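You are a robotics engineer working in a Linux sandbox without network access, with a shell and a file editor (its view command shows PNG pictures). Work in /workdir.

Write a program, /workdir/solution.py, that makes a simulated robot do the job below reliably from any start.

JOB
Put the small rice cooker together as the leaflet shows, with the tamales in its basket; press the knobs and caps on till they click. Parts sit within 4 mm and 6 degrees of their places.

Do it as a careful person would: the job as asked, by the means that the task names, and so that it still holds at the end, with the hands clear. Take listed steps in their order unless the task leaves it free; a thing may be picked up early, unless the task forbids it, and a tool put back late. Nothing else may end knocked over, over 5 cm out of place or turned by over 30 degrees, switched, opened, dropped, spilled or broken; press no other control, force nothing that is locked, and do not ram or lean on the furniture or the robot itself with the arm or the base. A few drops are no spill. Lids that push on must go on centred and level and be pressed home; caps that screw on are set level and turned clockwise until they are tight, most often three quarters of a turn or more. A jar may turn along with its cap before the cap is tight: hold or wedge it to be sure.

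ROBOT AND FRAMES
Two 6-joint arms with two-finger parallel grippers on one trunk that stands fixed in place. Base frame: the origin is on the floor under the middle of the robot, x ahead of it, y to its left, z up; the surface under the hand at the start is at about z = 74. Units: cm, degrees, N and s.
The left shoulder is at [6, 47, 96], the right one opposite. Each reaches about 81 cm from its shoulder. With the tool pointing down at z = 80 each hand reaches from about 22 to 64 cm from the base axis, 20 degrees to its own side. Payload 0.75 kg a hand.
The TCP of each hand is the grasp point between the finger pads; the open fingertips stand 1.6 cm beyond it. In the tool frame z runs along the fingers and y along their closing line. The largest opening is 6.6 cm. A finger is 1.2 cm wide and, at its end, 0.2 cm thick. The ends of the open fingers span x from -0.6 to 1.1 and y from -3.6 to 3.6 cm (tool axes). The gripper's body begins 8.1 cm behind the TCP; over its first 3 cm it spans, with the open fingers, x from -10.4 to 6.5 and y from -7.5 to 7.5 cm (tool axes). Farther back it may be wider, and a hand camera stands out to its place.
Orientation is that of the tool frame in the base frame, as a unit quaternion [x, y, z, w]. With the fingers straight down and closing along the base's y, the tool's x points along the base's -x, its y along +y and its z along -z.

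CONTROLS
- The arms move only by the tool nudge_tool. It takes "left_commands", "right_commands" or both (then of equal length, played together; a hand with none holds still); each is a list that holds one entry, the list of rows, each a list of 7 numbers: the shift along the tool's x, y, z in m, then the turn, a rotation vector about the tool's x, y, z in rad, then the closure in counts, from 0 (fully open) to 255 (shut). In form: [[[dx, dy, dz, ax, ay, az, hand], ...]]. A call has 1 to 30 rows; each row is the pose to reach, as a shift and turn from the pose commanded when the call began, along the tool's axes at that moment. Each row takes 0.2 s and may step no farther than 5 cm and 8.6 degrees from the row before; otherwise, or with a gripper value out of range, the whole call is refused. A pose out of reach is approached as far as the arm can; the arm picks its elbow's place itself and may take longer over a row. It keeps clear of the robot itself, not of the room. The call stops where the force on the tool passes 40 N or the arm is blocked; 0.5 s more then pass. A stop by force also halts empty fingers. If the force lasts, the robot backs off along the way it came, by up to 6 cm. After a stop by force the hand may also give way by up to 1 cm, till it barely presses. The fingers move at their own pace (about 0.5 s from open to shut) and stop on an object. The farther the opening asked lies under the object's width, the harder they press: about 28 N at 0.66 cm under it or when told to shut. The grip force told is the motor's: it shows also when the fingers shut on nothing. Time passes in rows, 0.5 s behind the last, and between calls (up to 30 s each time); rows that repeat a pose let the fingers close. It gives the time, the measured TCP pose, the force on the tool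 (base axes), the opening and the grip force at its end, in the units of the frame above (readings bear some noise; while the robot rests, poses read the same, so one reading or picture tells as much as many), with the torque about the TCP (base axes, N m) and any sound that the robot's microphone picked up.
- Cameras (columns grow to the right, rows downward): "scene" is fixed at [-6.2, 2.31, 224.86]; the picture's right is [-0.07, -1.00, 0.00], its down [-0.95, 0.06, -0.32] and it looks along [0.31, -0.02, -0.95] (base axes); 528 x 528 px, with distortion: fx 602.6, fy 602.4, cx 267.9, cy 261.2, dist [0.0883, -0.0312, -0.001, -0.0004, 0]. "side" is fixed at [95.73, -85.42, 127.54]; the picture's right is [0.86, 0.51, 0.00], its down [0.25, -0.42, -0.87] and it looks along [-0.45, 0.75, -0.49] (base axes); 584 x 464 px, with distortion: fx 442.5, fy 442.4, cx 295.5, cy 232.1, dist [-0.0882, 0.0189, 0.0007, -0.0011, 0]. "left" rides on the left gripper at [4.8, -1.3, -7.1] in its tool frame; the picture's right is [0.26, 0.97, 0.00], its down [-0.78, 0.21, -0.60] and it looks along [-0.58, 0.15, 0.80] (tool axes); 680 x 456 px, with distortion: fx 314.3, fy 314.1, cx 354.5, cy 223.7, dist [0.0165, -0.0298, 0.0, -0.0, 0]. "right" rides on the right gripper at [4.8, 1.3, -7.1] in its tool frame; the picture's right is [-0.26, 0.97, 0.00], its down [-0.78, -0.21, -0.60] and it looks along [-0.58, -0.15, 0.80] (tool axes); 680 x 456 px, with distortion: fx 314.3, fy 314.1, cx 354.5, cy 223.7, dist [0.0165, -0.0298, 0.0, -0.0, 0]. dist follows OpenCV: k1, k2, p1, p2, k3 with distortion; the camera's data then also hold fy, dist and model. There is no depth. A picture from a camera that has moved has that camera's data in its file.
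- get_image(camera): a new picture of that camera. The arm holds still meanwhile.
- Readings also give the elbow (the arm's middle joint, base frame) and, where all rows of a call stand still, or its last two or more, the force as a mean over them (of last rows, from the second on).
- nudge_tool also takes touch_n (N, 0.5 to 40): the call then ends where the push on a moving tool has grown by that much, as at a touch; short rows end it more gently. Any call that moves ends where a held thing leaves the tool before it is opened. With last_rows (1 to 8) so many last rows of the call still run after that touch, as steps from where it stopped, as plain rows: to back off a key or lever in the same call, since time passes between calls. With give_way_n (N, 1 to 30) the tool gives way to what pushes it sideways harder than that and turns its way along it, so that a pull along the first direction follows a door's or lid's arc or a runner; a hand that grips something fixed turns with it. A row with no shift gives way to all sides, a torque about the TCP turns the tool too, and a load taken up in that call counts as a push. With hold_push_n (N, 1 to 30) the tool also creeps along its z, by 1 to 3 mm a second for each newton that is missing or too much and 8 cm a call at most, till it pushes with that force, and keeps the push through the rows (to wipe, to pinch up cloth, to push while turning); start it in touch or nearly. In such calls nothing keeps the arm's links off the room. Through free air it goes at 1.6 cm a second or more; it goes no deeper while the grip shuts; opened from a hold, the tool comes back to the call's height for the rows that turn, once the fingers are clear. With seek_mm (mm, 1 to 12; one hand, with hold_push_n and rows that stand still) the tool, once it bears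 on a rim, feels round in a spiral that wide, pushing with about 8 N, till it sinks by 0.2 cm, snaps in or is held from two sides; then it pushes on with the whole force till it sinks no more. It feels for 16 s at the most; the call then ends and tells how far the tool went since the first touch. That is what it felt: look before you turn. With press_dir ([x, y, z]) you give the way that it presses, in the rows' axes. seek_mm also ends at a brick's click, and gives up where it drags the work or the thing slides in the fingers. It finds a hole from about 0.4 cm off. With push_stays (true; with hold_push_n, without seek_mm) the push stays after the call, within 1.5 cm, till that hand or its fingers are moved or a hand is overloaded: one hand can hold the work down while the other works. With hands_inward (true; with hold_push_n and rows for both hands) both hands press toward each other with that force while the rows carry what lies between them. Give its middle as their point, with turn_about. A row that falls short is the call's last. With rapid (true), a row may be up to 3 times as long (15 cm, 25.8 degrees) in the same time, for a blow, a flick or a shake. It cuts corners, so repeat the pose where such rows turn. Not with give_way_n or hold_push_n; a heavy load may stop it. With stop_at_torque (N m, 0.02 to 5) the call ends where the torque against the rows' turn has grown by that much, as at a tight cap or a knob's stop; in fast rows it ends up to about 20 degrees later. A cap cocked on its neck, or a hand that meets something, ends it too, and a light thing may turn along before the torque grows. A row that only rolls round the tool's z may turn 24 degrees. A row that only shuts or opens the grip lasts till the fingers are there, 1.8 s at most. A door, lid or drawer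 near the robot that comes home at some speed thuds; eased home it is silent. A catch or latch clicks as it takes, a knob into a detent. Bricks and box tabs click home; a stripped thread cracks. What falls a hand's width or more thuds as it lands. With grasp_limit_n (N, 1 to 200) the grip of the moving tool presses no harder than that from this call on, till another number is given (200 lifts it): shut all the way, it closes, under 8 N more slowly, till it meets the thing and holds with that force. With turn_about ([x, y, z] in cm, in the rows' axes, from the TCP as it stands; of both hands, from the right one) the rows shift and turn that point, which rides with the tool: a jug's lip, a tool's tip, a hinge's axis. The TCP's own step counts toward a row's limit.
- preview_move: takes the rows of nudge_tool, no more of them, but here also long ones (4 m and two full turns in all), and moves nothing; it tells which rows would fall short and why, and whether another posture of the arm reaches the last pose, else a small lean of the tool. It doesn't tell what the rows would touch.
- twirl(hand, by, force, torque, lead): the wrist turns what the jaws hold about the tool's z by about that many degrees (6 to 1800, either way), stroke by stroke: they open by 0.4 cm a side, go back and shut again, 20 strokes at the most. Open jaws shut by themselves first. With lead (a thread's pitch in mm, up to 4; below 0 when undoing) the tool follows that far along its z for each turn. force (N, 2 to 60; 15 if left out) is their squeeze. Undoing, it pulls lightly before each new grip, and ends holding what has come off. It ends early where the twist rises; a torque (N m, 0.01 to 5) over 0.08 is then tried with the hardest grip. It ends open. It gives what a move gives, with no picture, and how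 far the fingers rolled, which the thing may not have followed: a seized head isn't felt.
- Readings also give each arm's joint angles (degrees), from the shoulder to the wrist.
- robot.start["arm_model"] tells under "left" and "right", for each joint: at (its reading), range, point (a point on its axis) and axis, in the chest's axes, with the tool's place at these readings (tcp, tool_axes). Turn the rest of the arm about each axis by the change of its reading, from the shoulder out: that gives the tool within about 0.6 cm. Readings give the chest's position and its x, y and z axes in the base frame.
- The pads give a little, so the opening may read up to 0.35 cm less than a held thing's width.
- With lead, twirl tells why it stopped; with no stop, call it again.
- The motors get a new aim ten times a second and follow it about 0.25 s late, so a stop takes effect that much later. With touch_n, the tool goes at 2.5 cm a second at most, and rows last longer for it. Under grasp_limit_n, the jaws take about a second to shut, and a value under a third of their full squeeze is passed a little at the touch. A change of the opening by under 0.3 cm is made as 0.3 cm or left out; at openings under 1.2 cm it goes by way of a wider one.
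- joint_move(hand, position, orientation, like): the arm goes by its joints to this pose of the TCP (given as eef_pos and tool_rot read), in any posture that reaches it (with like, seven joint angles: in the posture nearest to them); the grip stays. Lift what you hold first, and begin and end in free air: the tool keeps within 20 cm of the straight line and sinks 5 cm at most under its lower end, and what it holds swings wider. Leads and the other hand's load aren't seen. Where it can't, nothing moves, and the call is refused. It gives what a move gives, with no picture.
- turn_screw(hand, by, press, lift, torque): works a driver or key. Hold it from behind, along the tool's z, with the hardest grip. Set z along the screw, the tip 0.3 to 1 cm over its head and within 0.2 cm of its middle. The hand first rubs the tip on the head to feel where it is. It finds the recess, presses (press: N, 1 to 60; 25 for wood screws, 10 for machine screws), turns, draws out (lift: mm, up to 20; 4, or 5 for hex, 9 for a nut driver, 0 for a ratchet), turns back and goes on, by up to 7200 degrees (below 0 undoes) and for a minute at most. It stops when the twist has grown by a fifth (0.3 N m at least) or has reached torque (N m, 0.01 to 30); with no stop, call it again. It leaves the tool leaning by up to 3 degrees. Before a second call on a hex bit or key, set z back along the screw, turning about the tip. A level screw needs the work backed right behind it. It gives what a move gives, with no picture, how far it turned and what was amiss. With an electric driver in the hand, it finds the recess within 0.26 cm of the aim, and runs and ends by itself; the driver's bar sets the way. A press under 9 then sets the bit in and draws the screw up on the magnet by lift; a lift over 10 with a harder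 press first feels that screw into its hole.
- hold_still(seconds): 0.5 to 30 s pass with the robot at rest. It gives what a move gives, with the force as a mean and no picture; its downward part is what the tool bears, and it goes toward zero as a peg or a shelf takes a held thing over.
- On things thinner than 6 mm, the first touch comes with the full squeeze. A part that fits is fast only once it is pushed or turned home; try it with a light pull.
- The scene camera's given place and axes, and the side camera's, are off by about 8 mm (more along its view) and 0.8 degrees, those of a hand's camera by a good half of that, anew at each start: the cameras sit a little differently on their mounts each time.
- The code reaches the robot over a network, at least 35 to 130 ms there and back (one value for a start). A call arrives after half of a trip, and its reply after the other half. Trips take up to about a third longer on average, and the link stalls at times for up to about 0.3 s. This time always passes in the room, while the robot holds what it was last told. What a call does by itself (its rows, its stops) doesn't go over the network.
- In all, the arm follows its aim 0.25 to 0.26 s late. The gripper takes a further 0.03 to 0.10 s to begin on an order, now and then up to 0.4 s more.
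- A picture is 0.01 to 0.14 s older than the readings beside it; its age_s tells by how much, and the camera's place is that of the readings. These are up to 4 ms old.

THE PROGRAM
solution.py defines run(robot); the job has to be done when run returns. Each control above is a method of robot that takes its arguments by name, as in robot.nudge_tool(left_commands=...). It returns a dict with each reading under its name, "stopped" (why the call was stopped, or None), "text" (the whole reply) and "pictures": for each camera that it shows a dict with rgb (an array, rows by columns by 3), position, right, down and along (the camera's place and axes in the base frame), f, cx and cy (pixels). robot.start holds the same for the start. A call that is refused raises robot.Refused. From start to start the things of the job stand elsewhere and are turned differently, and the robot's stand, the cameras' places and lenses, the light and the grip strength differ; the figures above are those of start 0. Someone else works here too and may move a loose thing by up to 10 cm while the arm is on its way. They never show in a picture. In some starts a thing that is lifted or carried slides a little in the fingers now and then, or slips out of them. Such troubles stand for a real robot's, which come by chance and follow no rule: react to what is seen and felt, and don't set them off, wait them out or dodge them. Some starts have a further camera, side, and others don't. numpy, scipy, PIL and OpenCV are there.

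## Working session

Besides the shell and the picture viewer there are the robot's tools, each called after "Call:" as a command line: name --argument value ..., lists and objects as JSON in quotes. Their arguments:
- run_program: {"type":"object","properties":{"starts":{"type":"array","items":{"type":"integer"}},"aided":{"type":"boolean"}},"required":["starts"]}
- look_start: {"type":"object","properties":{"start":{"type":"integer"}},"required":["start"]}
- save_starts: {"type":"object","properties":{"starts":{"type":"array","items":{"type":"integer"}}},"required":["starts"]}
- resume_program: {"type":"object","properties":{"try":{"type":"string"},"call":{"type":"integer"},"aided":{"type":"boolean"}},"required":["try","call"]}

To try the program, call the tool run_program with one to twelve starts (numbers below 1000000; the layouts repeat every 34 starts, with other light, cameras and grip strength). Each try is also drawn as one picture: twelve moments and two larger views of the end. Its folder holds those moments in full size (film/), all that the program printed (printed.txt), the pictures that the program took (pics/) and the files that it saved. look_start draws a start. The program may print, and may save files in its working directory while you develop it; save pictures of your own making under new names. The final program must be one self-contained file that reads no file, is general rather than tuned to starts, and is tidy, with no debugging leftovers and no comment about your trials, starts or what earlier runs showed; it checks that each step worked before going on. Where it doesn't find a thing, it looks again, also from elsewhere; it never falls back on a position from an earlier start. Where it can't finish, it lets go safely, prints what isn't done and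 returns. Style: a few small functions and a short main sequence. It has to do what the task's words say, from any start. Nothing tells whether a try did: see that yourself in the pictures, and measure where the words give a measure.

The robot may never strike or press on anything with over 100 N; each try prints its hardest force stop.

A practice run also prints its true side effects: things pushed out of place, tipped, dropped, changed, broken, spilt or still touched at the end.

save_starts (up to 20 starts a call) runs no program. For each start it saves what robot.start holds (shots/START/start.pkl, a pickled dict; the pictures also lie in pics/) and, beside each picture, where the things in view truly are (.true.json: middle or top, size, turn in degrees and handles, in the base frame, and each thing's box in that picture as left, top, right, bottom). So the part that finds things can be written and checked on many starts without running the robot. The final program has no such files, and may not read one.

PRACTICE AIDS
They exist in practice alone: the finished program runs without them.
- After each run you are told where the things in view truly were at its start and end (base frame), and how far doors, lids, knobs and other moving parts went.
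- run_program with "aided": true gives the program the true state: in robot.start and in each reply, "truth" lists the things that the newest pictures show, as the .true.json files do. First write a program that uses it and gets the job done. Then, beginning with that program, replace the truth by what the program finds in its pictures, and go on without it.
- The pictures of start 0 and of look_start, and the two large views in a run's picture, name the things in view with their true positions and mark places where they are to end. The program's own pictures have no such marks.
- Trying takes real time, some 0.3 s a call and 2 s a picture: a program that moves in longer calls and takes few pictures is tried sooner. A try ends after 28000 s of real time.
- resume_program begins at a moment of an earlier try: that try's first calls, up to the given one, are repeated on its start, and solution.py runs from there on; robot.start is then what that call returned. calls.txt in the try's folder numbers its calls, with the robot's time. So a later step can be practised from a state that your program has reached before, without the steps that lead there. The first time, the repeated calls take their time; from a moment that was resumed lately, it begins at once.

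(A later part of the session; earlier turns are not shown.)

Call:
run_program --starts '[1008,240,233,235,230,1022,1024,1026,1027,1030,1033,1037]' --aided true

```text
start 1008: the program ran to its end; ended at 835 s after 543 calls; force stops 0; side effects: none; picture: runs/032_start1008/film.png
truly, at the start (base frame, cm): small cooker body middle [53.6, -0.9, 79.7], turned -85.0 degrees; small inner pot middle [59.5, 23.8, 79.1], turned -87.0 degrees; steamer basket middle [67.6, -26.7, 76.9], turned -74.0 degrees; tamale middle [35.2, 9.6, 75.1], turned 88.0 degrees; tamale middle [42.5, 19.5, 75.5], turned -87.0 degrees; tamale middle [47.6, 19.7, 75.5], turned -87.0 degrees; inner lid middle [42.7, -49.0, 77.0], turned -139.0 degrees; outer lid middle [43.5, 36.4, 76.4], turned -87.0 degrees; float valve middle [55.8, 45.7, 75.7], turned -59.0 degrees; drip cup middle [34.7, -20.3, 76.6], turned -141.0 degrees; paddle holder middle [42.1, -18.9, 77.4], turned 74.0 degrees; rice paddle middle [53.3, -23.9, 82.9], turned -75.0 degrees; lid knob middle [64.2, 50.5, 75.1], turned -101.0 degrees; vent cap middle [58.8, -51.2, 74.8], turned 160.0 degrees; timer knob middle [36.4, -11.9, 74.9], turned -58.0 degrees; button cap middle [59.1, 41.1, 75.2], turned 56.0 degrees
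truly, at the end (base frame, cm): small cooker body middle [42.8, -2.4, 79.7], turned -89.0 degrees; small inner pot middle [45.5, -2.4, 82.7], turned -177.0 degrees; steamer basket middle [45.5, -2.6, 89.1], turned -90.0 degrees; tamale middle [49.7, -2.6, 89.0], turned 91.0 degrees; tamale middle [45.3, -2.7, 89.0], turned -89.0 degrees; tamale middle [41.1, -2.5, 89.0], turned -88.0 degrees; inner lid middle [45.5, -2.7, 93.5], turned -180.0 degrees; outer lid middle [45.5, -2.7, 93.1], turned -91.0 degrees; float valve middle [45.6, 2.8, 93.6], turned -153.0 degrees; drip cup middle [36.8, 6.5, 81.6], turned 105.0 degrees; paddle holder middle [37.4, -12.0, 80.9], turned -15.0 degrees; rice paddle middle [37.4, -11.9, 86.9], turned -40.0 degrees; lid knob middle [45.5, -2.7, 96.2], turned 170.0 degrees; vent cap middle [45.4, -8.2, 94.4], turned 71.0 degrees; timer knob middle [32.5, -0.2, 78.9], turned -117.0 degrees; button cap middle [32.6, -5.4, 78.8], turned 18.0 degrees

start 240: the program ran to its end; ended at 899 s after 581 calls; force stops 1, the hardest at 40 N; side effects: none; picture: runs/032_start240/film.png
truly, at the start (base frame, cm): small cooker body middle [37.5, 2.2, 79.7], turned 2.0 degrees; small inner pot middle [50.4, 27.0, 79.1], turned -90.0 degrees; steamer basket middle [50.2, -21.2, 76.9], turned -90.0 degrees; tamale middle [28.1, 23.5, 75.5], turned -90.0 degrees; tamale middle [33.2, 23.5, 75.5], turned -90.0 degrees; tamale middle [38.3, 23.5, 75.5], turned -90.0 degrees; inner lid middle [31.7, -41.3, 77.0], turned 88.0 degrees; outer lid middle [35.0, 40.4, 76.4], turned -90.0 degrees; float valve middle [59.4, 56.9, 75.3], turned -89.0 degrees; drip cup middle [47.2, -34.1, 76.8], turned 176.0 degrees; paddle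 holder middle [55.1, 3.0, 77.0], turned -108.0 degrees; rice paddle middle [45.2, -51.5, 82.5], turned 27.0 degrees; lid knob middle [57.2, 41.9, 75.5], turned 52.0 degrees; vent cap middle [27.6, -23.9, 75.2], turned 117.0 degrees; timer knob middle [36.9, -22.7, 75.3], turned -118.0 degrees; button cap middle [50.1, 38.8, 75.2], turned -49.0 degrees
truly, at the end (base frame, cm): small cooker body middle [41.0, 4.0, 79.7], turned -38.0 degrees; small inner pot middle [42.8, 6.0, 82.7], turned -134.0 degrees; steamer basket middle [42.8, 6.0, 89.1], turned -38.0 degrees; tamale middle [42.7, 5.8, 89.0], turned 141.0 degrees; tamale middle [40.1, 2.8, 89.0], turned -38.0 degrees; tamale middle [45.2, 9.3, 89.0], turned -38.0 degrees; inner lid middle [42.8, 6.0, 93.5], turned -161.0 degrees; outer lid middle [42.8, 6.0, 93.1], turned -38.0 degrees; float valve middle [38.6, 9.4, 93.6], turned -130.0 degrees; drip cup middle [47.2, -34.1, 76.8], turned 176.0 degrees; paddle holder middle [55.1, 3.0, 77.0], turned -108.0 degrees; rice paddle middle [45.2, -51.5, 82.5], turned 27.0 degrees; lid knob middle [42.8, 6.0, 96.2], turned 13.0 degrees; vent cap middle [47.1, 2.5, 94.4], turned 52.0 degrees; timer knob middle [32.7, -2.4, 78.9], turned -98.0 degrees; button cap middle [36.8, -5.7, 78.8], turned 12.0 degrees

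start 233: the program ran to its end; ended at 744 s after 500 calls; force stops 0; side effects: none; picture: runs/032_start233/film.png
truly, at the start (base frame, cm): small cooker body middle [48.7, -4.1, 79.7], turned -92.0 degrees; small inner pot middle [53.8, 19.2, 79.1], turned -93.0 degrees; steamer basket middle [55.2, -26.2, 76.9], turned -90.0 degrees; tamale middle [30.4, 12.5, 75.5], turned -90.0 degrees; tamale middle [35.8, 19.7, 75.5], turned 69.0 degrees; tamale middle [41.5, 16.4, 75.5], turned -93.0 degrees; inner lid middle [45.7, -49.4, 77.0], turned 177.0 degrees; outer lid middle [39.6, 38.5, 76.4], turned 172.0 degrees; float valve middle [30.4, 26.3, 75.7], turned -88.0 degrees; drip cup middle [30.9, -11.7, 76.4], turned 161.0 degrees; paddle holder middle [30.2, -2.0, 77.0], turned 19.0 degrees; rice paddle middle [70.2, -51.9, 82.5], turned 108.0 degrees; lid knob middle [54.7, 49.2, 75.1], turned -170.0 degrees; vent cap middle [70.7, -26.8, 74.8], turned 25.0 degrees; timer knob middle [32.3, -32.4, 75.3], turned -5.0 degrees; button cap middle [65.0, 40.6, 74.8], turned 138.0 degrees
truly, at the end (base frame, cm): small cooker body middle [48.7, -4.1, 79.7], turned -91.0 degrees; small inner pot middle [51.3, -4.1, 82.7], turned -73.0 degrees; steamer basket middle [51.4, -4.1, 89.1], turned -91.0 degrees; tamale middle [55.6, -4.3, 89.0], turned -93.0 degrees; tamale middle [47.2, -4.1, 89.0], turned 89.0 degrees; inner lid middle [51.3, -4.2, 93.5], turned 115.0 degrees; outer lid middle [51.3, -4.2, 93.1], turned -90.0 degrees; float valve middle [51.3, 1.3, 93.6], turned -162.0 degrees; drip cup middle [43.3, 5.3, 81.6], turned 120.0 degrees; paddle holder middle [42.7, -13.3, 80.9], turned -71.0 degrees; rice paddle middle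 [42.7, -13.3, 86.9], turned 137.0 degrees; lid knob middle [51.3, -4.2, 96.2], turned 59.0 degrees; vent cap middle [51.3, -9.7, 94.4], turned 5.0 degrees; timer knob middle [38.6, -1.3, 78.9], turned -97.0 degrees; button cap middle [38.5, -6.5, 78.8], turned 76.0 degrees; pot mat middle [46.1, 26.7, 74.7], turned -93.0 degrees

start 235: the program ran to its end; ended at 982 s after 631 calls; force stops 1, the hardest at 40 N; side effects: none; picture: runs/032_start235/film.png
truly, at the start (base frame, cm): small cooker body middle [48.8, -2.3, 79.7], turned -101.0 degrees; small inner pot middle [55.4, 22.0, 79.1], turned -90.0 degrees; steamer basket middle [55.2, -26.2, 76.9], turned -90.0 degrees; tamale middle [33.1, 18.5, 75.5], turned -90.0 degrees; tamale middle [38.2, 18.5, 75.5], turned -90.0 degrees; tamale middle [43.3, 18.5, 75.5], turned -90.0 degrees; inner lid middle [36.0, -48.8, 77.0], turned -128.0 degrees; outer lid middle [40.0, 35.4, 76.4], turned -90.0 degrees; float valve middle [65.4, 46.8, 75.3], turned -78.0 degrees; drip cup middle [29.2, -23.3, 76.4], turned -160.0 degrees; paddle holder middle [71.1, -14.7, 77.0], turned 130.0 degrees; rice paddle middle [73.1, -45.4, 82.5], turned 162.0 degrees; lid knob middle [62.1, 37.0, 75.5], turned -15.0 degrees; vent cap middle [68.5, -22.5, 74.8], turned -85.0 degrees; timer knob middle [30.5, 0.7, 74.9], turned 24.0 degrees; button cap middle [34.3, 50.3, 74.8], turned -93.0 degrees
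truly, at the end (base frame, cm): small cooker body middle [48.8, -2.3, 79.7], turned -101.0 degrees; small inner pot middle [51.4, -2.9, 82.7], turned 171.0 degrees; steamer basket middle [51.5, -3.0, 89.1], turned -101.0 degrees; tamale middle [55.7, -3.8, 89.0], turned -101.0 degrees; tamale middle [51.5, -2.9, 89.0], turned -101.0 degrees; tamale middle [47.4, -2.2, 89.0], turned -101.0 degrees; inner lid middle [51.4, -3.0, 93.5], turned -16.0 degrees; outer lid middle [51.4, -2.9, 93.1], turned -101.0 degrees; float valve middle [52.6, 2.4, 93.6], turned 179.0 degrees; drip cup middle [45.0, 7.8, 81.6], turned 157.0 degrees; paddle holder middle [41.3, -10.5, 80.9], turned 64.0 degrees; rice paddle middle [41.3, -10.5, 86.9], turned 126.0 degrees; lid knob middle [51.4, -3.0, 96.2], turned -96.0 degrees; vent cap middle [50.4, -8.3, 94.4], turned -104.0 degrees; timer knob middle [39.2, 2.1, 78.9], turned -78.0 degrees; button cap middle [38.2, -3.0, 78.8], turned 166.0 degrees

start 230: the program ran to its end; ended at 742 s after 501 calls; force stops 0; side effects: none; picture: runs/032_start230/film.png
truly, at the start (base frame, cm): small cooker body middle [46.9, -3.3, 79.7], turned -87.0 degrees; small inner pot middle [55.4, 22.0, 79.1], turned -90.0 degrees; steamer basket middle [58.5, -35.6, 76.9], turned 61.0 degrees; tamale middle [30.8, 5.5, 75.1], turned 85.0 degrees; tamale middle [36.4, 20.7, 75.5], turned -104.0 degrees; tamale middle [62.1, 36.4, 75.5], turned -97.0 degrees; inner lid middle [34.4, -48.5, 77.0], turned 164.0 degrees; outer lid middle [40.0, 35.4, 76.4], turned -90.0 degrees; float valve middle [51.4, 42.9, 75.7], turned 136.0 degrees; drip cup middle [39.8, -33.5, 76.8], turned -57.0 degrees; paddle holder middle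 [44.3, -26.6, 77.4], turned -166.0 degrees; rice paddle middle [51.5, -59.3, 74.9], turned -26.0 degrees; lid knob middle [54.2, 54.6, 75.1], turned -158.0 degrees; vent cap middle [67.3, -12.1, 74.8], turned 48.0 degrees; timer knob middle [30.1, -10.9, 74.9], turned -79.0 degrees; button cap middle [27.9, 33.0, 74.8], turned -72.0 degrees
truly, at the end (base frame, cm): small cooker body middle [46.9, -3.3, 79.7], turned -87.0 degrees; small inner pot middle [49.7, -3.3, 82.7], turned -177.0 degrees; steamer basket middle [49.7, -3.3, 89.1], turned 93.0 degrees; tamale middle [53.7, -3.2, 89.0], turned 92.0 degrees; tamale middle [45.3, -3.5, 89.0], turned -86.0 degrees; inner lid middle [49.6, -3.3, 93.5], turned -102.0 degrees; outer lid middle [49.5, -3.2, 93.1], turned -87.0 degrees; float valve middle [49.3, 2.3, 93.6], turned 45.0 degrees; drip cup middle [40.7, 5.5, 81.6], turned -4.0 degrees; paddle holder middle [41.5, -13.0, 80.9], turned 108.0 degrees; rice paddle middle [41.5, -13.1, 86.9], turned 141.0 degrees; lid knob middle [49.6, -3.3, 96.2], turned 116.0 degrees; vent cap middle [49.8, -8.7, 94.4], turned 12.0 degrees; timer knob middle [36.6, -1.3, 78.9], turned -165.0 degrees; button cap middle [36.8, -6.5, 78.8], turned -129.0 degrees; pot mat middle [47.4, 29.0, 74.7], turned -90.0 degrees

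start 1022: the program ran to its end; ended at 885 s after 621 calls; force stops 0; side effects: none; picture: runs/032_start1022/film.png
truly, at the start (base frame, cm): small cooker body middle [37.5, 2.2, 79.7], turned 2.0 degrees; small inner pot middle [50.4, 27.0, 79.1], turned -90.0 degrees; steamer basket middle [50.2, -21.2, 76.9], turned -90.0 degrees; tamale middle [28.1, 23.5, 75.5], turned -90.0 degrees; tamale middle [33.2, 23.5, 75.5], turned -90.0 degrees; tamale middle [38.3, 23.5, 75.5], turned -90.0 degrees; inner lid middle [31.7, -41.3, 77.0], turned 88.0 degrees; outer lid middle [35.0, 40.4, 76.4], turned -90.0 degrees; float valve middle [59.4, 56.9, 75.3], turned -89.0 degrees; drip cup middle [47.2, -34.1, 76.8], turned 176.0 degrees; paddle holder middle [55.1, 3.0, 77.0], turned -108.0 degrees; rice paddle middle [45.2, -51.5, 82.5], turned 27.0 degrees; lid knob middle [57.2, 41.9, 75.5], turned 52.0 degrees; vent cap middle [27.6, -23.9, 75.2], turned 117.0 degrees; timer knob middle [36.9, -22.7, 75.3], turned -118.0 degrees; button cap middle [50.1, 38.8, 75.2], turned -49.0 degrees
truly, at the end (base frame, cm): small cooker body middle [40.8, 4.5, 79.7], turned -39.0 degrees; small inner pot middle [42.6, 6.6, 82.7], turned -129.0 degrees; steamer basket middle [42.6, 6.6, 89.1], turned -39.0 degrees; tamale middle [42.6, 6.4, 89.0], turned -38.0 degrees; tamale middle [39.8, 3.2, 89.0], turned -38.0 degrees; tamale middle [45.3, 9.8, 89.0], turned -39.0 degrees; inner lid middle [42.6, 6.5, 93.5], turned -151.0 degrees; outer lid middle [42.6, 6.5, 93.1], turned -41.0 degrees; float valve middle [38.5, 10.2, 93.6], turned 51.0 degrees; drip cup middle [30.1, 5.9, 81.6], turned 137.0 degrees; paddle holder middle [44.5, -5.9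, 80.9], turned -102.0 degrees; rice paddle middle [44.5, -6.0, 86.9], turned -170.0 degrees; lid knob middle [42.6, 6.5, 96.2], turned 15.0 degrees; vent cap middle [46.8, 2.9, 94.4], turned 59.0 degrees; timer knob middle [32.5, -1.9, 78.9], turned -97.0 degrees; button cap middle [36.6, -5.2, 78.8], turned 12.0 degrees

start 1024: the program ran to its end; ended at 878 s after 569 calls; force stops 0; side effects: none; picture: runs/032_start1024/film.png
truly, at the start (base frame, cm): small cooker body middle [57.4, 4.3, 79.7], turned -91.0 degrees; small inner pot middle [65.4, 27.0, 79.1], turned -90.0 degrees; steamer basket middle [67.9, -25.4, 76.9], turned -93.0 degrees; tamale middle [43.1, 23.5, 75.5], turned -90.0 degrees; tamale middle [48.2, 23.5, 75.5], turned -90.0 degrees; tamale middle [53.3, 23.5, 75.5], turned -90.0 degrees; inner lid middle [46.8, -41.2, 77.0], turned 172.0 degrees; outer lid middle [50.0, 40.4, 76.4], turned -90.0 degrees; float valve middle [59.1, 56.5, 75.3], turned 179.0 degrees; drip cup middle [38.8, -21.6, 76.4], turned -138.0 degrees; paddle holder middle [40.8, 0.0, 77.0], turned -166.0 degrees; rice paddle middle [67.6, -46.9, 82.9], turned 54.0 degrees; lid knob middle [68.9, 54.4, 75.1], turned 43.0 degrees; vent cap middle [74.7, -39.6, 75.2], turned 137.0 degrees; timer knob middle [40.1, -6.3, 74.9], turned 74.0 degrees; button cap middle [39.5, 15.5, 74.8], turned 12.0 degrees
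truly, at the end (base frame, cm): small cooker body middle [54.4, 8.4, 79.7], turned -93.0 degrees; small inner pot middle [57.3, 8.1, 82.7], turned -150.0 degrees; steamer basket middle [57.3, 8.2, 89.1], turned -92.0 degrees; tamale middle [53.0, 8.4, 89.0], turned -92.0 degrees; tamale middle [57.3, 8.3, 89.0], turned -93.0 degrees; tamale middle [61.5, 7.9, 89.0], turned -92.0 degrees; inner lid middle [57.1, 8.2, 93.5], turned -60.0 degrees; outer lid middle [57.1, 8.2, 93.1], turned -94.0 degrees; float valve middle [57.5, 13.7, 93.6], turned 85.0 degrees; drip cup middle [49.2, 17.8, 81.6], turned 129.0 degrees; paddle holder middle [48.2, -0.8, 80.9], turned 134.0 degrees; rice paddle middle [48.2, -0.8, 86.9], turned 134.0 degrees; lid knob middle [57.1, 8.2, 96.2], turned -53.0 degrees; vent cap middle [56.7, 2.7, 94.4], turned -137.0 degrees; timer knob middle [44.4, 11.4, 78.9], turned -20.0 degrees; button cap middle [44.1, 6.2, 78.8], turned -51.0 degrees

start 1026: the program ran to its end; ended at 910 s after 586 calls; force stops 0; side effects: none; picture: runs/032_start1026/film.png
truly, at the start (base frame, cm): small cooker body middle [51.2, 4.1, 79.7], turned 93.0 degrees; small inner pot middle [55.4, 27.0, 79.1], turned -90.0 degrees; steamer basket middle [62.2, -21.3, 76.9], turned -96.0 degrees; tamale middle [33.1, 23.5, 75.5], turned -90.0 degrees; tamale middle [32.6, 12.5, 75.1], turned 72.0 degrees; tamale middle [43.3, 23.5, 75.5], turned -90.0 degrees; inner lid middle [36.3, -35.8, 77.0], turned 57.0 degrees; outer lid middle [40.0, 40.4, 76.4], turned -90.0 degrees; float valve middle [62.3, 55.4, 75.3], turned 113.0 degrees; drip cup middle [29.3, -13.7, 76.6], turned -71.0 degrees; paddle holder middle [42.7, -18.9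, 77.4], turned 158.0 degrees; rice paddle middle [69.8, -48.4, 82.5], turned -120.0 degrees; lid knob middle [63.7, 40.7, 75.5], turned 162.0 degrees; vent cap middle [56.0, -46.1, 74.8], turned 64.0 degrees; timer knob middle [48.6, -16.1, 75.3], turned 3.0 degrees; button cap middle [43.2, 53.1, 74.8], turned -35.0 degrees
truly, at the end (base frame, cm): small cooker body middle [45.5, 2.4, 79.7], turned -51.0 degrees; small inner pot middle [47.8, 4.0, 82.7], turned -140.0 degrees; steamer basket middle [47.9, 3.9, 89.1], turned -52.0 degrees; tamale middle [47.8, 3.9, 89.0], turned -51.0 degrees; tamale middle [44.4, 1.2, 89.0], turned 129.0 degrees; inner lid middle [47.8, 3.9, 93.5], turned 14.0 degrees; outer lid middle [47.8, 3.9, 93.1], turned -53.0 degrees; float valve middle [44.5, 8.4, 93.6], turned -20.0 degrees; drip cup middle [35.3, 5.9, 81.6], turned -53.0 degrees; paddle holder middle [46.9, -8.7, 80.9], turned 100.0 degrees; rice paddle middle [46.9, -8.7, 86.9], turned -5.0 degrees; lid knob middle [47.8, 3.9, 96.2], turned 111.0 degrees; vent cap middle [51.1, -0.5, 94.4], turned 11.0 degrees; timer knob middle [36.0, -2.1, 78.9], turned -9.0 degrees; button cap middle [39.3, -6.2, 78.8], turned -137.0 degrees; lid mat middle [47.4, -28.0, 75.9], turned -90.0 degrees

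start 1027: the program ran to its end; ended at 866 s after 549 calls; force stops 0; side effects: none; picture: runs/032_start1027/film.png
truly, at the start (base frame, cm): small cooker body middle [45.3, -3.4, 79.7], turned 1.0 degrees; small inner pot middle [55.4, 22.0, 79.1], turned -90.0 degrees; steamer basket middle [55.2, -26.2, 76.9], turned -90.0 degrees; tamale middle [30.7, 17.5, 75.5], turned 20.0 degrees; tamale middle [38.2, 18.5, 75.5], turned -90.0 degrees; tamale middle [43.3, 18.5, 75.5], turned -90.0 degrees; inner lid middle [38.5, -48.3, 77.0], turned -103.0 degrees; outer lid middle [40.0, 35.4, 76.4], turned -90.0 degrees; float valve middle [62.6, 0.9, 75.3], turned 132.0 degrees; drip cup middle [29.1, -28.1, 76.4], turned -150.0 degrees; paddle holder middle [29.6, 4.8, 77.0], turned -108.0 degrees; rice paddle middle [69.3, -22.9, 82.5], turned -163.0 degrees; lid knob middle [59.4, 51.3, 75.1], turned -21.0 degrees; vent cap middle [60.3, -6.1, 74.8], turned 105.0 degrees; timer knob middle [38.2, -30.0, 75.3], turned 74.0 degrees; button cap middle [39.2, 52.7, 74.8], turned -110.0 degrees
truly, at the end (base frame, cm): small cooker body middle [42.0, -3.3, 79.7], turned -80.0 degrees; small inner pot middle [44.9, -2.8, 82.7], turned -172.0 degrees; steamer basket middle [44.8, -2.8, 89.1], turned -81.0 degrees; tamale middle [40.6, -3.5, 89.0], turned -80.0 degrees; tamale middle [48.8, -2.2, 89.0], turned -81.0 degrees; inner lid middle [44.8, -2.9, 93.5], turned -161.0 degrees; outer lid middle [44.8, -2.8, 93.1], turned -80.0 degrees; float valve middle [43.8, 2.5, 93.6], turned -169.0 degrees; drip cup middle [34.9, 4.8, 81.6], turned -119.0 degrees; paddle holder middle [38.0, -13.6, 80.9], turned -128.0 degrees; rice paddle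 middle [38.0, -13.7, 86.9], turned 149.0 degrees; lid knob middle [44.8, -2.9, 96.2], turned -171.0 degrees; vent cap middle [45.8, -8.2, 94.4], turned 35.0 degrees; timer knob middle [31.5, -2.6, 78.9], turned -6.0 degrees; button cap middle [32.5, -7.7, 78.8], turned 120.0 degrees; pot mat middle [47.4, 29.0, 74.7], turned -90.0 degrees

start 1030: the program ran to its end; ended at 854 s after 550 calls; force stops 0; side effects: none; picture: runs/032_start1030/film.png
truly, at the start (base frame, cm): small cooker body middle [49.6, 3.2, 79.7], turned -172.0 degrees; small inner pot middle [55.4, 27.0, 79.1], turned -90.0 degrees; steamer basket middle [55.2, -21.2, 76.9], turned -90.0 degrees; tamale middle [33.1, 23.5, 75.5], turned -90.0 degrees; tamale middle [38.2, 23.5, 75.5], turned -90.0 degrees; tamale middle [43.3, 23.5, 75.5], turned -90.0 degrees; inner lid middle [35.5, -35.7, 77.0], turned 95.0 degrees; outer lid middle [40.0, 40.4, 76.4], turned -90.0 degrees; float valve middle [58.7, 56.9, 75.3], turned 135.0 degrees; drip cup middle [37.4, -14.9, 76.8], turned -14.0 degrees; paddle holder middle [30.9, -4.9, 77.0], turned -156.0 degrees; rice paddle middle [69.9, -19.0, 82.5], turned -154.0 degrees; lid knob middle [52.0, 54.7, 75.1], turned 46.0 degrees; vent cap middle [53.8, -46.1, 74.8], turned -141.0 degrees; timer knob middle [31.3, -14.2, 75.3], turned 56.0 degrees; button cap middle [61.4, 40.4, 75.2], turned 177.0 degrees
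truly, at the end (base frame, cm): small cooker body middle [45.6, 4.5, 79.7], turned -88.0 degrees; small inner pot middle [48.4, 4.3, 82.7], turned 180.0 degrees; steamer basket middle [48.3, 4.2, 89.1], turned -87.0 degrees; tamale middle [48.5, 4.3, 89.0], turned -88.0 degrees; tamale middle [44.0, 4.2, 89.0], turned -88.0 degrees; tamale middle [52.4, 4.3, 89.0], turned -88.0 degrees; inner lid middle [48.2, 4.1, 93.5], turned 38.0 degrees; outer lid middle [48.2, 4.1, 93.1], turned -88.0 degrees; float valve middle [48.0, 9.6, 93.6], turned 46.0 degrees; drip cup middle [39.6, 13.4, 81.6], turned 178.0 degrees; paddle holder middle [40.2, -5.1, 80.9], turned 116.0 degrees; rice paddle middle [40.2, -5.1, 86.9], turned 140.0 degrees; lid knob middle [48.2, 4.1, 96.2], turned -122.0 degrees; vent cap middle [48.4, -1.4, 94.4], turned 151.0 degrees; timer knob middle [35.4, 6.6, 78.9], turned 67.0 degrees; button cap middle [35.5, 1.4, 78.8], turned -170.0 degrees

start 1033: the program ran to its end; ended at 888 s after 569 calls; force stops 0; side effects: none; picture: runs/032_start1033/film.png
truly, at the start (base frame, cm): small cooker body middle [53.5, 1.5, 79.7], turned -90.0 degrees; small inner pot middle [60.4, 27.0, 79.1], turned -90.0 degrees; steamer basket middle [60.2, -21.2, 76.9], turned -90.0 degrees; tamale middle [33.3, 26.3, 75.1], turned 92.0 degrees; tamale middle [35.7, 16.5, 75.4], turned 68.0 degrees; tamale middle [48.3, 23.5, 75.5], turned -90.0 degrees; inner lid middle [40.0, -40.1, 77.0], turned 1.0 degrees; outer lid middle [45.0, 40.4, 76.4], turned -90.0 degrees; float valve middle [65.5, 44.0, 75.7], turned -77.0 degrees; drip cup middle [34.3, -28.1, 76.6], turned -88.0 degrees; paddle holder middle [37.1, -15.5, 77.4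], turned 12.0 degrees; rice paddle middle [44.0, -24.1, 82.9], turned 173.0 degrees; lid knob middle [67.3, 54.9, 75.1], turned -38.0 degrees; vent cap middle [72.5, -49.9, 74.8], turned 180.0 degrees; timer knob middle [36.9, -4.6, 74.9], turned -33.0 degrees; button cap middle [70.0, 40.7, 74.8], turned 53.0 degrees
truly, at the end (base frame, cm): small cooker body middle [50.6, 6.7, 79.7], turned -73.0 degrees; small inner pot middle [53.3, 7.5, 82.7], turned -162.0 degrees; steamer basket middle [53.2, 7.5, 89.1], turned -73.0 degrees; tamale middle [53.2, 7.3, 89.0], turned 107.0 degrees; tamale middle [49.2, 6.3, 89.0], turned 107.0 degrees; tamale middle [57.2, 8.6, 89.0], turned -72.0 degrees; inner lid middle [53.1, 7.4, 93.5], turned -53.0 degrees; outer lid middle [53.1, 7.5, 93.1], turned -74.0 degrees; float valve middle [51.5, 12.8, 93.6], turned -153.0 degrees; drip cup middle [42.5, 13.9, 81.6], turned 160.0 degrees; paddle holder middle [48.0, -4.0, 80.9], turned -94.0 degrees; rice paddle middle [48.0, -4.0, 86.9], turned 155.0 degrees; lid knob middle [53.1, 7.4, 96.2], turned -111.0 degrees; vent cap middle [54.6, 2.2, 94.4], turned -165.0 degrees; timer knob middle [40.1, 6.1, 78.9], turned -55.0 degrees; button cap middle [41.7, 1.2, 78.8], turned 57.0 degrees

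start 1037: the program ran to its end; ended at 925 s after 564 calls; force stops 0; side effects: none; picture: runs/032_start1037/film.png
truly, at the start (base frame, cm): small cooker body middle [50.4, 9.3, 79.7], turned 91.0 degrees; small inner pot middle [57.3, 31.5, 79.1], turned -89.0 degrees; steamer basket middle [55.2, -16.2, 76.9], turned -90.0 degrees; tamale middle [35.1, 27.7, 75.5], turned -89.0 degrees; tamale middle [40.2, 27.7, 75.5], turned -89.0 degrees; tamale middle [45.3, 27.8, 75.5], turned -89.0 degrees; inner lid middle [36.1, -36.5, 77.0], turned 179.0 degrees; outer lid middle [41.7, 44.7, 76.4], turned -89.0 degrees; float valve middle [59.4, 41.4, 75.7], turned -150.0 degrees; drip cup middle [29.9, -16.6, 76.6], turned 128.0 degrees; paddle holder middle [31.6, 17.3, 77.0], turned 131.0 degrees; rice paddle middle [70.3, -38.3, 82.5], turned 146.0 degrees; lid knob middle [60.8, 55.1, 75.4], turned 133.0 degrees; vent cap middle [52.3, -47.5, 74.8], turned -27.0 degrees; timer knob middle [32.2, 9.9, 74.9], turned -119.0 degrees; button cap middle [54.9, 44.3, 75.2], turned -89.0 degrees
truly, at the end (base frame, cm): small cooker body middle [46.0, 7.2, 79.7], turned -6.0 degrees; small inner pot middle [46.4, 10.0, 82.7], turned -95.0 degrees; steamer basket middle [46.5, 10.1, 89.1], turned -7.0 degrees; tamale middle [46.3, 9.9, 88.9], turned -7.0 degrees; tamale middle [45.8, 5.8, 88.9], turned -7.0 degrees; inner lid middle [46.3, 10.0, 93.5], turned -53.0 degrees; outer lid middle [46.3, 10.1, 93.1], turned -10.0 degrees; float valve middle [40.8, 11.0, 93.5], turned -161.0 degrees; drip cup middle [36.2, 2.6, 81.6], turned -29.0 degrees; paddle holder middle [54.7, 0.4, 80.9], turned 166.0 degrees; rice paddle middle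 [54.7, 0.4, 86.9], turned -139.0 degrees; lid knob middle [46.3, 10.0, 96.2], turned -63.0 degrees; vent cap middle [51.7, 9.2, 94.4], turned 136.0 degrees; timer knob middle [42.5, -2.7, 78.9], turned -116.0 degrees; button cap middle [47.6, -3.2, 78.8], turned -21.0 degrees; lid mat middle [47.4, -23.0, 75.9], turned -90.0 degrees
```

```bash
cd /workdir; cat dev/lg.sh; grep -E "TROUBLE|Giving|Not done|search" runs/032_*/printed.txt | cut -c1-170 | sed 's/runs.032_start//; s/.printed.txt//' | head -120; python dev/score.py 032
```

```text
#!/bin/bash
# lg.sh run from to
grep -v '^$' runs/$1/printed.txt | awk -v a=$2 -v b=$3 '{n=substr($1,2,length($1)-2)+0; if(n>=a&&n<=b)print}' | sed -E 's/ +/ /g; s/\[ /[/g; s/ \]/]/g' | cut -c1-${4:-170}
1026:[67] TROUBLE something has been moved
1026:[79] search body 2 0.68 [57.03  3.45 73.78] 0.0
1030:[448] TROUBLE the drip cup is not where it was
1030:[457] search drip cup 2 0.58 [ 36.48 -21.99  74.15] 1.0
1033:[474] TROUBLE the paddle holder is not where it was
1033:[480] search paddle holder 2 0.52 [ 40.55 -21.94  76.12] 87.0
1037:[151] TROUBLE the button cap is not where it was
1037:[161] search button cap 2 0.65 [29.64  7.76 74.2 ] 0.0
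235:[415] TROUBLE the right arm was stopped: stopped in row 7 (right hand): the held thing left the tool; the commanded pose is now the measured
235:[428] search paddle holder 2 0.23 [ 82.66 -13.54  74.25] 0.0
235:[432] search paddle holder 4 0.63 [ 71.68 -14.92  74.18] 3.0
235:[554] TROUBLE the left arm was stopped: stopped in row 3 (left hand): the force on the tool passed its limit at 40 N (the readings are from 
240:[154] TROUBLE the left arm was stopped: stopped in row 5 (left hand): the force on the tool passed its limit at 40 N (the readings are from 
240:[481] TROUBLE no arm can take the paddle holder to its place
240:[490] search paddle holder 2 0.43 [53.45  6.82 76.27] 92.0
240:[490] TROUBLE no arm can take the paddle holder to its place
240:[497] search paddle holder 2 0.51 [54.18  2.44 74.16] 2.0
240:[497] TROUBLE no arm can take the paddle holder to its place
240:[504] search paddle holder 2 0.0 None None
240:[510] search paddle holder 4 0.63 [54.24  2.34 73.96] 0.0
240:[510] TROUBLE no arm can take the paddle holder to its place
240:[518] search paddle holder 2 0.57 [54.2   2.22 74.18] 1.0
240:[518] TROUBLE no arm can take the paddle holder to its place
240:[525] search paddle holder 2 0.67 [54.21  2.39 74.15] 1.0
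240:[525] TROUBLE no arm can take the paddle holder to its place
240:[531] search paddle holder 2 0.0 None None
240:[537] search paddle holder 4 0.63 [54.15  2.43 74.13] 1.0
240:[537] TROUBLE no arm can take the paddle holder to its place
240:[543] search paddle holder 2 0.52 [54.17  2.46 74.18] 1.0
240:[543] TROUBLE no arm can take the paddle holder to its place
240:[549] search paddle holder 2 0.63 [54.18  2.4  74.14] 1.0
240:[549] TROUBLE no arm can take the paddle holder to its place
240:[556] search paddle holder 2 0.55 [54.18  2.23 74.2 ] 2.0
240:[556] TROUBLE no arm can take the paddle holder to its place
240:[563] search paddle holder 2 0.68 [54.21  2.4  74.14] 0.0
240:[563] TROUBLE no arm can take the paddle holder to its place
240:[570] search paddle holder 2 0.48 [62.1   5.01 76.24] 91.0
240:[570] TROUBLE no arm can take the paddle holder to its place
240:[577] search paddle holder 2 0.56 [54.23  2.43 74.16] 1.0
240:Giving up: the paddle holder could not be put in its place
240:Not done, or not well in place: paddle holder, drip cup, paddle.
1008 15 
1022 15 
1024 15 
1026 15 ta1 3.4
1027 15 pot 2.8
1030 15 
1033 15 
1037 15 ta1 3.3 ta0 3.0 oud 1.0/-4
230  15 ta1 2.6
233  15 
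235  15 
240  12 
```

```bash
cd /workdir; grep -E "stand|plan|drag" runs/032_start240/printed.txt | head -40 | cut -c1-150; echo; grep -E "stand|plan" runs/032_start1022/printed.txt | cut -c1-150; dev/lg.sh 032_start240 138 175 260; echo; dev/lg.sh 032_start235 405 440 260; dev/lg.sh 032_start235 535 575 260
```

```text
[37] stand [41.21  5.83] -43.0 []
[37] plan body left 0.0 (array([41.,  6.]), np.float64(-43.0))  tilt 20.0 lean 0.0 -4.0 -8.0 roll 0.0
[45] drag 0.25 [-0.29  0.09 -0.18] [-10.3, 10.0, 0.5] 1.44
[46] drag 0.5 [ 0.22  0.22 -0.22] [-8.1, 7.2, -0.3] 1.44
[47] drag 0.75 [ 0.32  0.07 -0.11] [-5.6, 6.0, -1.8] 1.44
[48] drag 1.0 [ 0.16 -0.12 -0.01] [-5.8, 4.4, -3.3] 1.44
[57] plan timer knob right 0.0 True  tilt 20.0 lean 0.0 0.0 -0.0 roll 0.0
[102] plan button cap left 0.02 True  tilt 30.0 lean 0.0 0.0 -0.1 roll 0.0
[130] plan pot left 0.0 True  tilt 20.0 lean 0.0 0.4 -6.4 roll 0.0
[165] plan pot left 0.05 True  tilt 30.0 lean 0.0 0.4 -6.5 roll 0.0
[200] plan basket right 0.0 True  tilt 20.0 lean 0.0 0.0 -4.1 roll 0.0
[229] plan tamale left 0.84 True  tilt 15.0 lean 0.0 0.4 -0.1 roll 0.0
[258] plan tamale left 0.85 True  tilt 10.0 lean 0.0 0.4 -0.2 roll 0.0
[286] plan tamale left 1.17 True  tilt 5.0 lean 0.0 0.4 -1.7 roll 0.0
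[314] plan inner lid right 0.16 True  tilt 30.0 lean 0.0 0.0 -0.1 roll 0.0
[346] plan outer lid left 0.09 True  tilt 15.0 lean 0.0 0.0 0.1 roll 0.0
[380] plan float valve left 0.13 True  tilt 0.0 lean 0.0 0.0 0.2 roll 0.0
[402] plan vent cap right 0.1 True  tilt 30.0 lean 0.0 0.0 0.1 roll 0.0
[431] plan outer lid left 0.07 True engaged tilt 10.0 lean 0.0 0.0 0.2 roll 0.0
[455] plan lid knob left 0.0 True  tilt 20.0 lean 0.0 0.0 -0.0 roll 0.0

[37] stand [41.99  6.27] -42.0 []
[37] plan body left 0.0 (array([42.,  6.]), np.float64(-42.0))  tilt 20.0 lean 0.0 -4.0 -8.0 roll 0.0
[57] plan timer knob right 0.0 True  tilt 20.0 lean 0.0 -0.0 -0.0 roll 0.0
[86] plan button cap left 0.02 True  tilt 30.0 lean 0.0 0.0 -0.1 roll 0.0
[114] plan pot left 0.0 True  tilt 20.0 lean 0.0 0.4 -6.4 roll 0.0
[153] plan basket right 0.0 True  tilt 20.0 lean 0.0 0.0 -5.3 roll 0.0
[188] plan tamale left 0.84 True  tilt 15.0 lean 0.0 0.4 -0.1 roll 0.0
[224] plan tamale left 0.84 True  tilt 15.0 lean 0.0 0.4 -0.1 roll 0.0
[256] plan tamale left 0.95 True engaged tilt 10.0 lean 0.0 0.4 -1.2 roll 0.0
[289] plan tamale left 1.85 True  tilt 9.0 lean 0.0 0.4 -0.3 roll -7.0
[326] plan tamale left 1.39 True engaged tilt 5.0 lean 0.0 0.4 -0.3 roll 0.0
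[354] plan tamale left 1.3 True engaged tilt 0.0 lean 0.0 0.4 0.7 roll 0.0
[388] plan inner lid right 0.17 True  tilt 30.0 lean 0.0 0.0 -0.1 roll 0.0
[423] plan outer lid left 0.09 True  tilt 10.0 lean 0.0 0.0 0.2 roll 0.0
[454] plan float valve left 0.19 True  tilt 30.0 lean 0.0 0.0 0.0 roll 0.0
[479] plan vent cap right 0.12 True  tilt 30.0 lean 0.0 0.0 0.1 roll 0.0
[505] plan lid knob left 0.0 True  tilt 20.0 lean 0.0 0.0 -0.0 roll 0.0
[534] plan paddle holder right 1.89 True  tilt 60.0 lean 0.0 0.0 -0.0 roll 0.0
[558] plan drip cup right 0.0 True  tilt 20.0 lean 0.0 0.0 -0.0 roll 0.0
[579] plan paddle right 0.23 True  tilt 50.0 lean 0.0 0.0 -0.0 roll 0.0
[138] grip 0.3 33.0 [-0.09 -0.01 0.07] [1.6, 1.4, 6.5]
[140] held pot 0.54/0.47 | err [0.17 0.16 -0.09] T1 hand [-0.08 -0.06 -0.05] [1. -1. 1.1]
[146] cooker body 0.68 347
[146] held pot 0.69/0.45 | err [-0.07 0.16 0.03] T0 hand [-0.09 -0.04 -0.06] [1.5 -1. 1.]
[146] over pot 0.00/0.45 off [-0.01 0.17 11.] t0.2 y0.0 | err [-0.07 0.16 0.03] T0 z14.9 hand [-0.09 -0.04 -0.06] [1.5 -1. 1.]
[149] cooker body 0.67 341
[149] held pot 0.64/0.45 | err [-0.09 0.17 0.02] T0 hand [-0.09 -0.04 -0.06] [1.5 -0.9 0.9]
[149] over pot 0.00/0.45 off [0.02 -0.17 9.28] t0.2 y0.0 | err [-0.09 0.17 0.02] T0 z13.1 hand [-0.09 -0.04 -0.06] [1.5 -0.9 0.9]
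[152] peck [-0.04 -0.16 6.58] of 7.0499999999999945 F -0.3 [0.5, 3.0, 2.3]
[154] TROUBLE the left arm was stopped: stopped in row 5 (left hand): the force on the tool passed its limit at 40 N (the readings are from after the stop); the commanded pose is now the measured one
[160] held pot 0.45/0.75 | err [0.84 -0.09 -0.42] T1 hand [-0.24 -0.03 -0.11] [1.1 -1.8 1.5]
[165] checkpoint 165 t=294
[165] plan pot left 0.05 True tilt 30.0 lean 0.0 0.4 -6.5 roll 0.0
[171] pick pot 0.53/0.57 | err [0.76 -0.18 -0.02] T0
[173] pick pot 0.52/0.62 | err [0.72 -0.16 -0.03] T0
[174] grip 0.3 33.0 [0.03 0.06 0.1] [1.7, -3.3, 7.2]

[405] cooker outer lid 0.64 71
[405] placed lid knob 0.64/0.60 off [0.02 0.07 0.03] t0.0 y0.0 | err [0.01 0.04 0.03] T0 z4.2
[405] final lid knob 0.00 off [0.03 0.09 0.01] t0.2 y0.0 | err [0.02 0.06 0.01] T0 z4.2
[405] checkpoint 405 t=613
[405] plan paddle holder right 0.33 True tilt 45.0 lean 0.0 0.0 -0.4 roll 0.0
[411] pick paddle holder 0.60/0.36 | err [-0.11 0.22 0.01] T0
[413] pick paddle holder 0.63/0.49 | err [-0.1 0.21 0.01] T0
[414] grip 3.83 33.1 [0.02 -0.14 0.] [-14.7, -6.5, 2.4]
[415] TROUBLE the right arm was stopped: stopped in row 7 (right hand): the held thing left the tool; the commanded pose is now the measured one
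[428] search paddle holder 2 0.23 [82.66 -13.54 74.25] 0.0
[432] search paddle holder 4 0.63 [71.68 -14.92 74.18] 3.0
[432] checkpoint 432 t=660
[432] plan paddle holder right 1.02 True tilt 65.0 lean 0.0 0.0 -0.5 roll 0.0
[437] pick paddle holder 0.68/0.35 | err [-0. -0. 0.14] T0
[440] pick paddle holder 0.56/0.34 | err [-0.04 0.02 0.1] T0
[535] cooker body 0.57 44
[535] cooker outer lid 0.47 36
[535] held drip cup 0.45/0.33 | err [-0.01 -0.21 -0.06] T1 hand [-0.15 -0.1 -0.05] [0.1 -0.2 -0.1]
[535] over drip cup 0.00/0.33 off [0.08 0.05 4.42] t0.4 y0.0 | err [-0.01 -0.21 -0.06] T1 z9.5 hand [-0.15 -0.1 -0.05] [0.1 -0.2 -0.1]
[538] peck [0.05 -0.1 3.06] of 3.18 F 2.9 [-1.4, 1.6, 6.3]
[539] risen [0.04 0.13 0.65]
[541] peck [-0.14 0.02 2.9] of 3.18 F 1.8 [-0.1, -0.7, 5.1]
[542] risen [-0.21 0.08 0.51]
[544] peck [0.19 -0.11 3.2] of 3.18 F 1.4 [2.1, 0.5, 6.1]
[545] risen [0.01 -0.02 0.69]
[547] cooker body 0.57 36
[547] cooker outer lid 0.51 40
[547] held drip cup 0.50/0.32 | err [-0.01 -0.17 -0.1] T1 hand [-0.16 -0.09 -0.08] [0.4 -0.7 0.2]
[547] over drip cup 0.00/0.32 off [-0.04 0.03 5.57] t0.7 y0.0 | err [-0.01 -0.17 -0.1] T1 z10.7 hand [-0.16 -0.09 -0.08] [0.4 -0.7 0.2]
[549] cooker body 0.54 44
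[549] cooker outer lid 0.49 37
[549] held drip cup 0.47/0.29 | err [0.06 -0.12 -0.09] T1 hand [-0.19 -0.1 -0.08] [0.5 -1.3 0.2]
[549] over drip cup 0.00/0.29 off [0.09 0.15 4.78] t0.7 y0.0 | err [0.06 -0.12 -0.09] T1 z9.9 hand [-0.19 -0.1 -0.08] [0.5 -1.3 0.2]
[552] peck [-0.03 -0.14 2.72] of 3.18 F 2.1 [1.8, 0.9, 3.6]
[554] TROUBLE the left arm was stopped: stopped in row 3 (left hand): the force on the tool passed its limit at 40 N (the readings are from after the stop); the commanded pose is now the measured one
[559] held drip cup 0.46/0.33 | err [0.33 -0.07 0.18] T10 hand [-0.44 -0.11 -0.22] [0.6 -0.5 -0.]
[565] checkpoint 565 t=887
[565] plan drip cup left 0.31 True tilt 35.0 lean 0.0 0.0 -0.1 roll 0.0
[570] pick drip cup 0.64/0.49 | err [0.13 -0.02 -0.06] T0
[572] pick drip cup 0.60/0.25 | err [0.04 0.02 -0.05] T0
[573] grip 4.39 33.1 [0.08 -0.06 0.09] [-6.0, 3.4, 2.9]
[575] held drip cup 0.59/0.33 | err [-0.02 -0.02 -0.03] T0 hand [-0.04 0.02 0.02] [-0. -0.1 0.]
```

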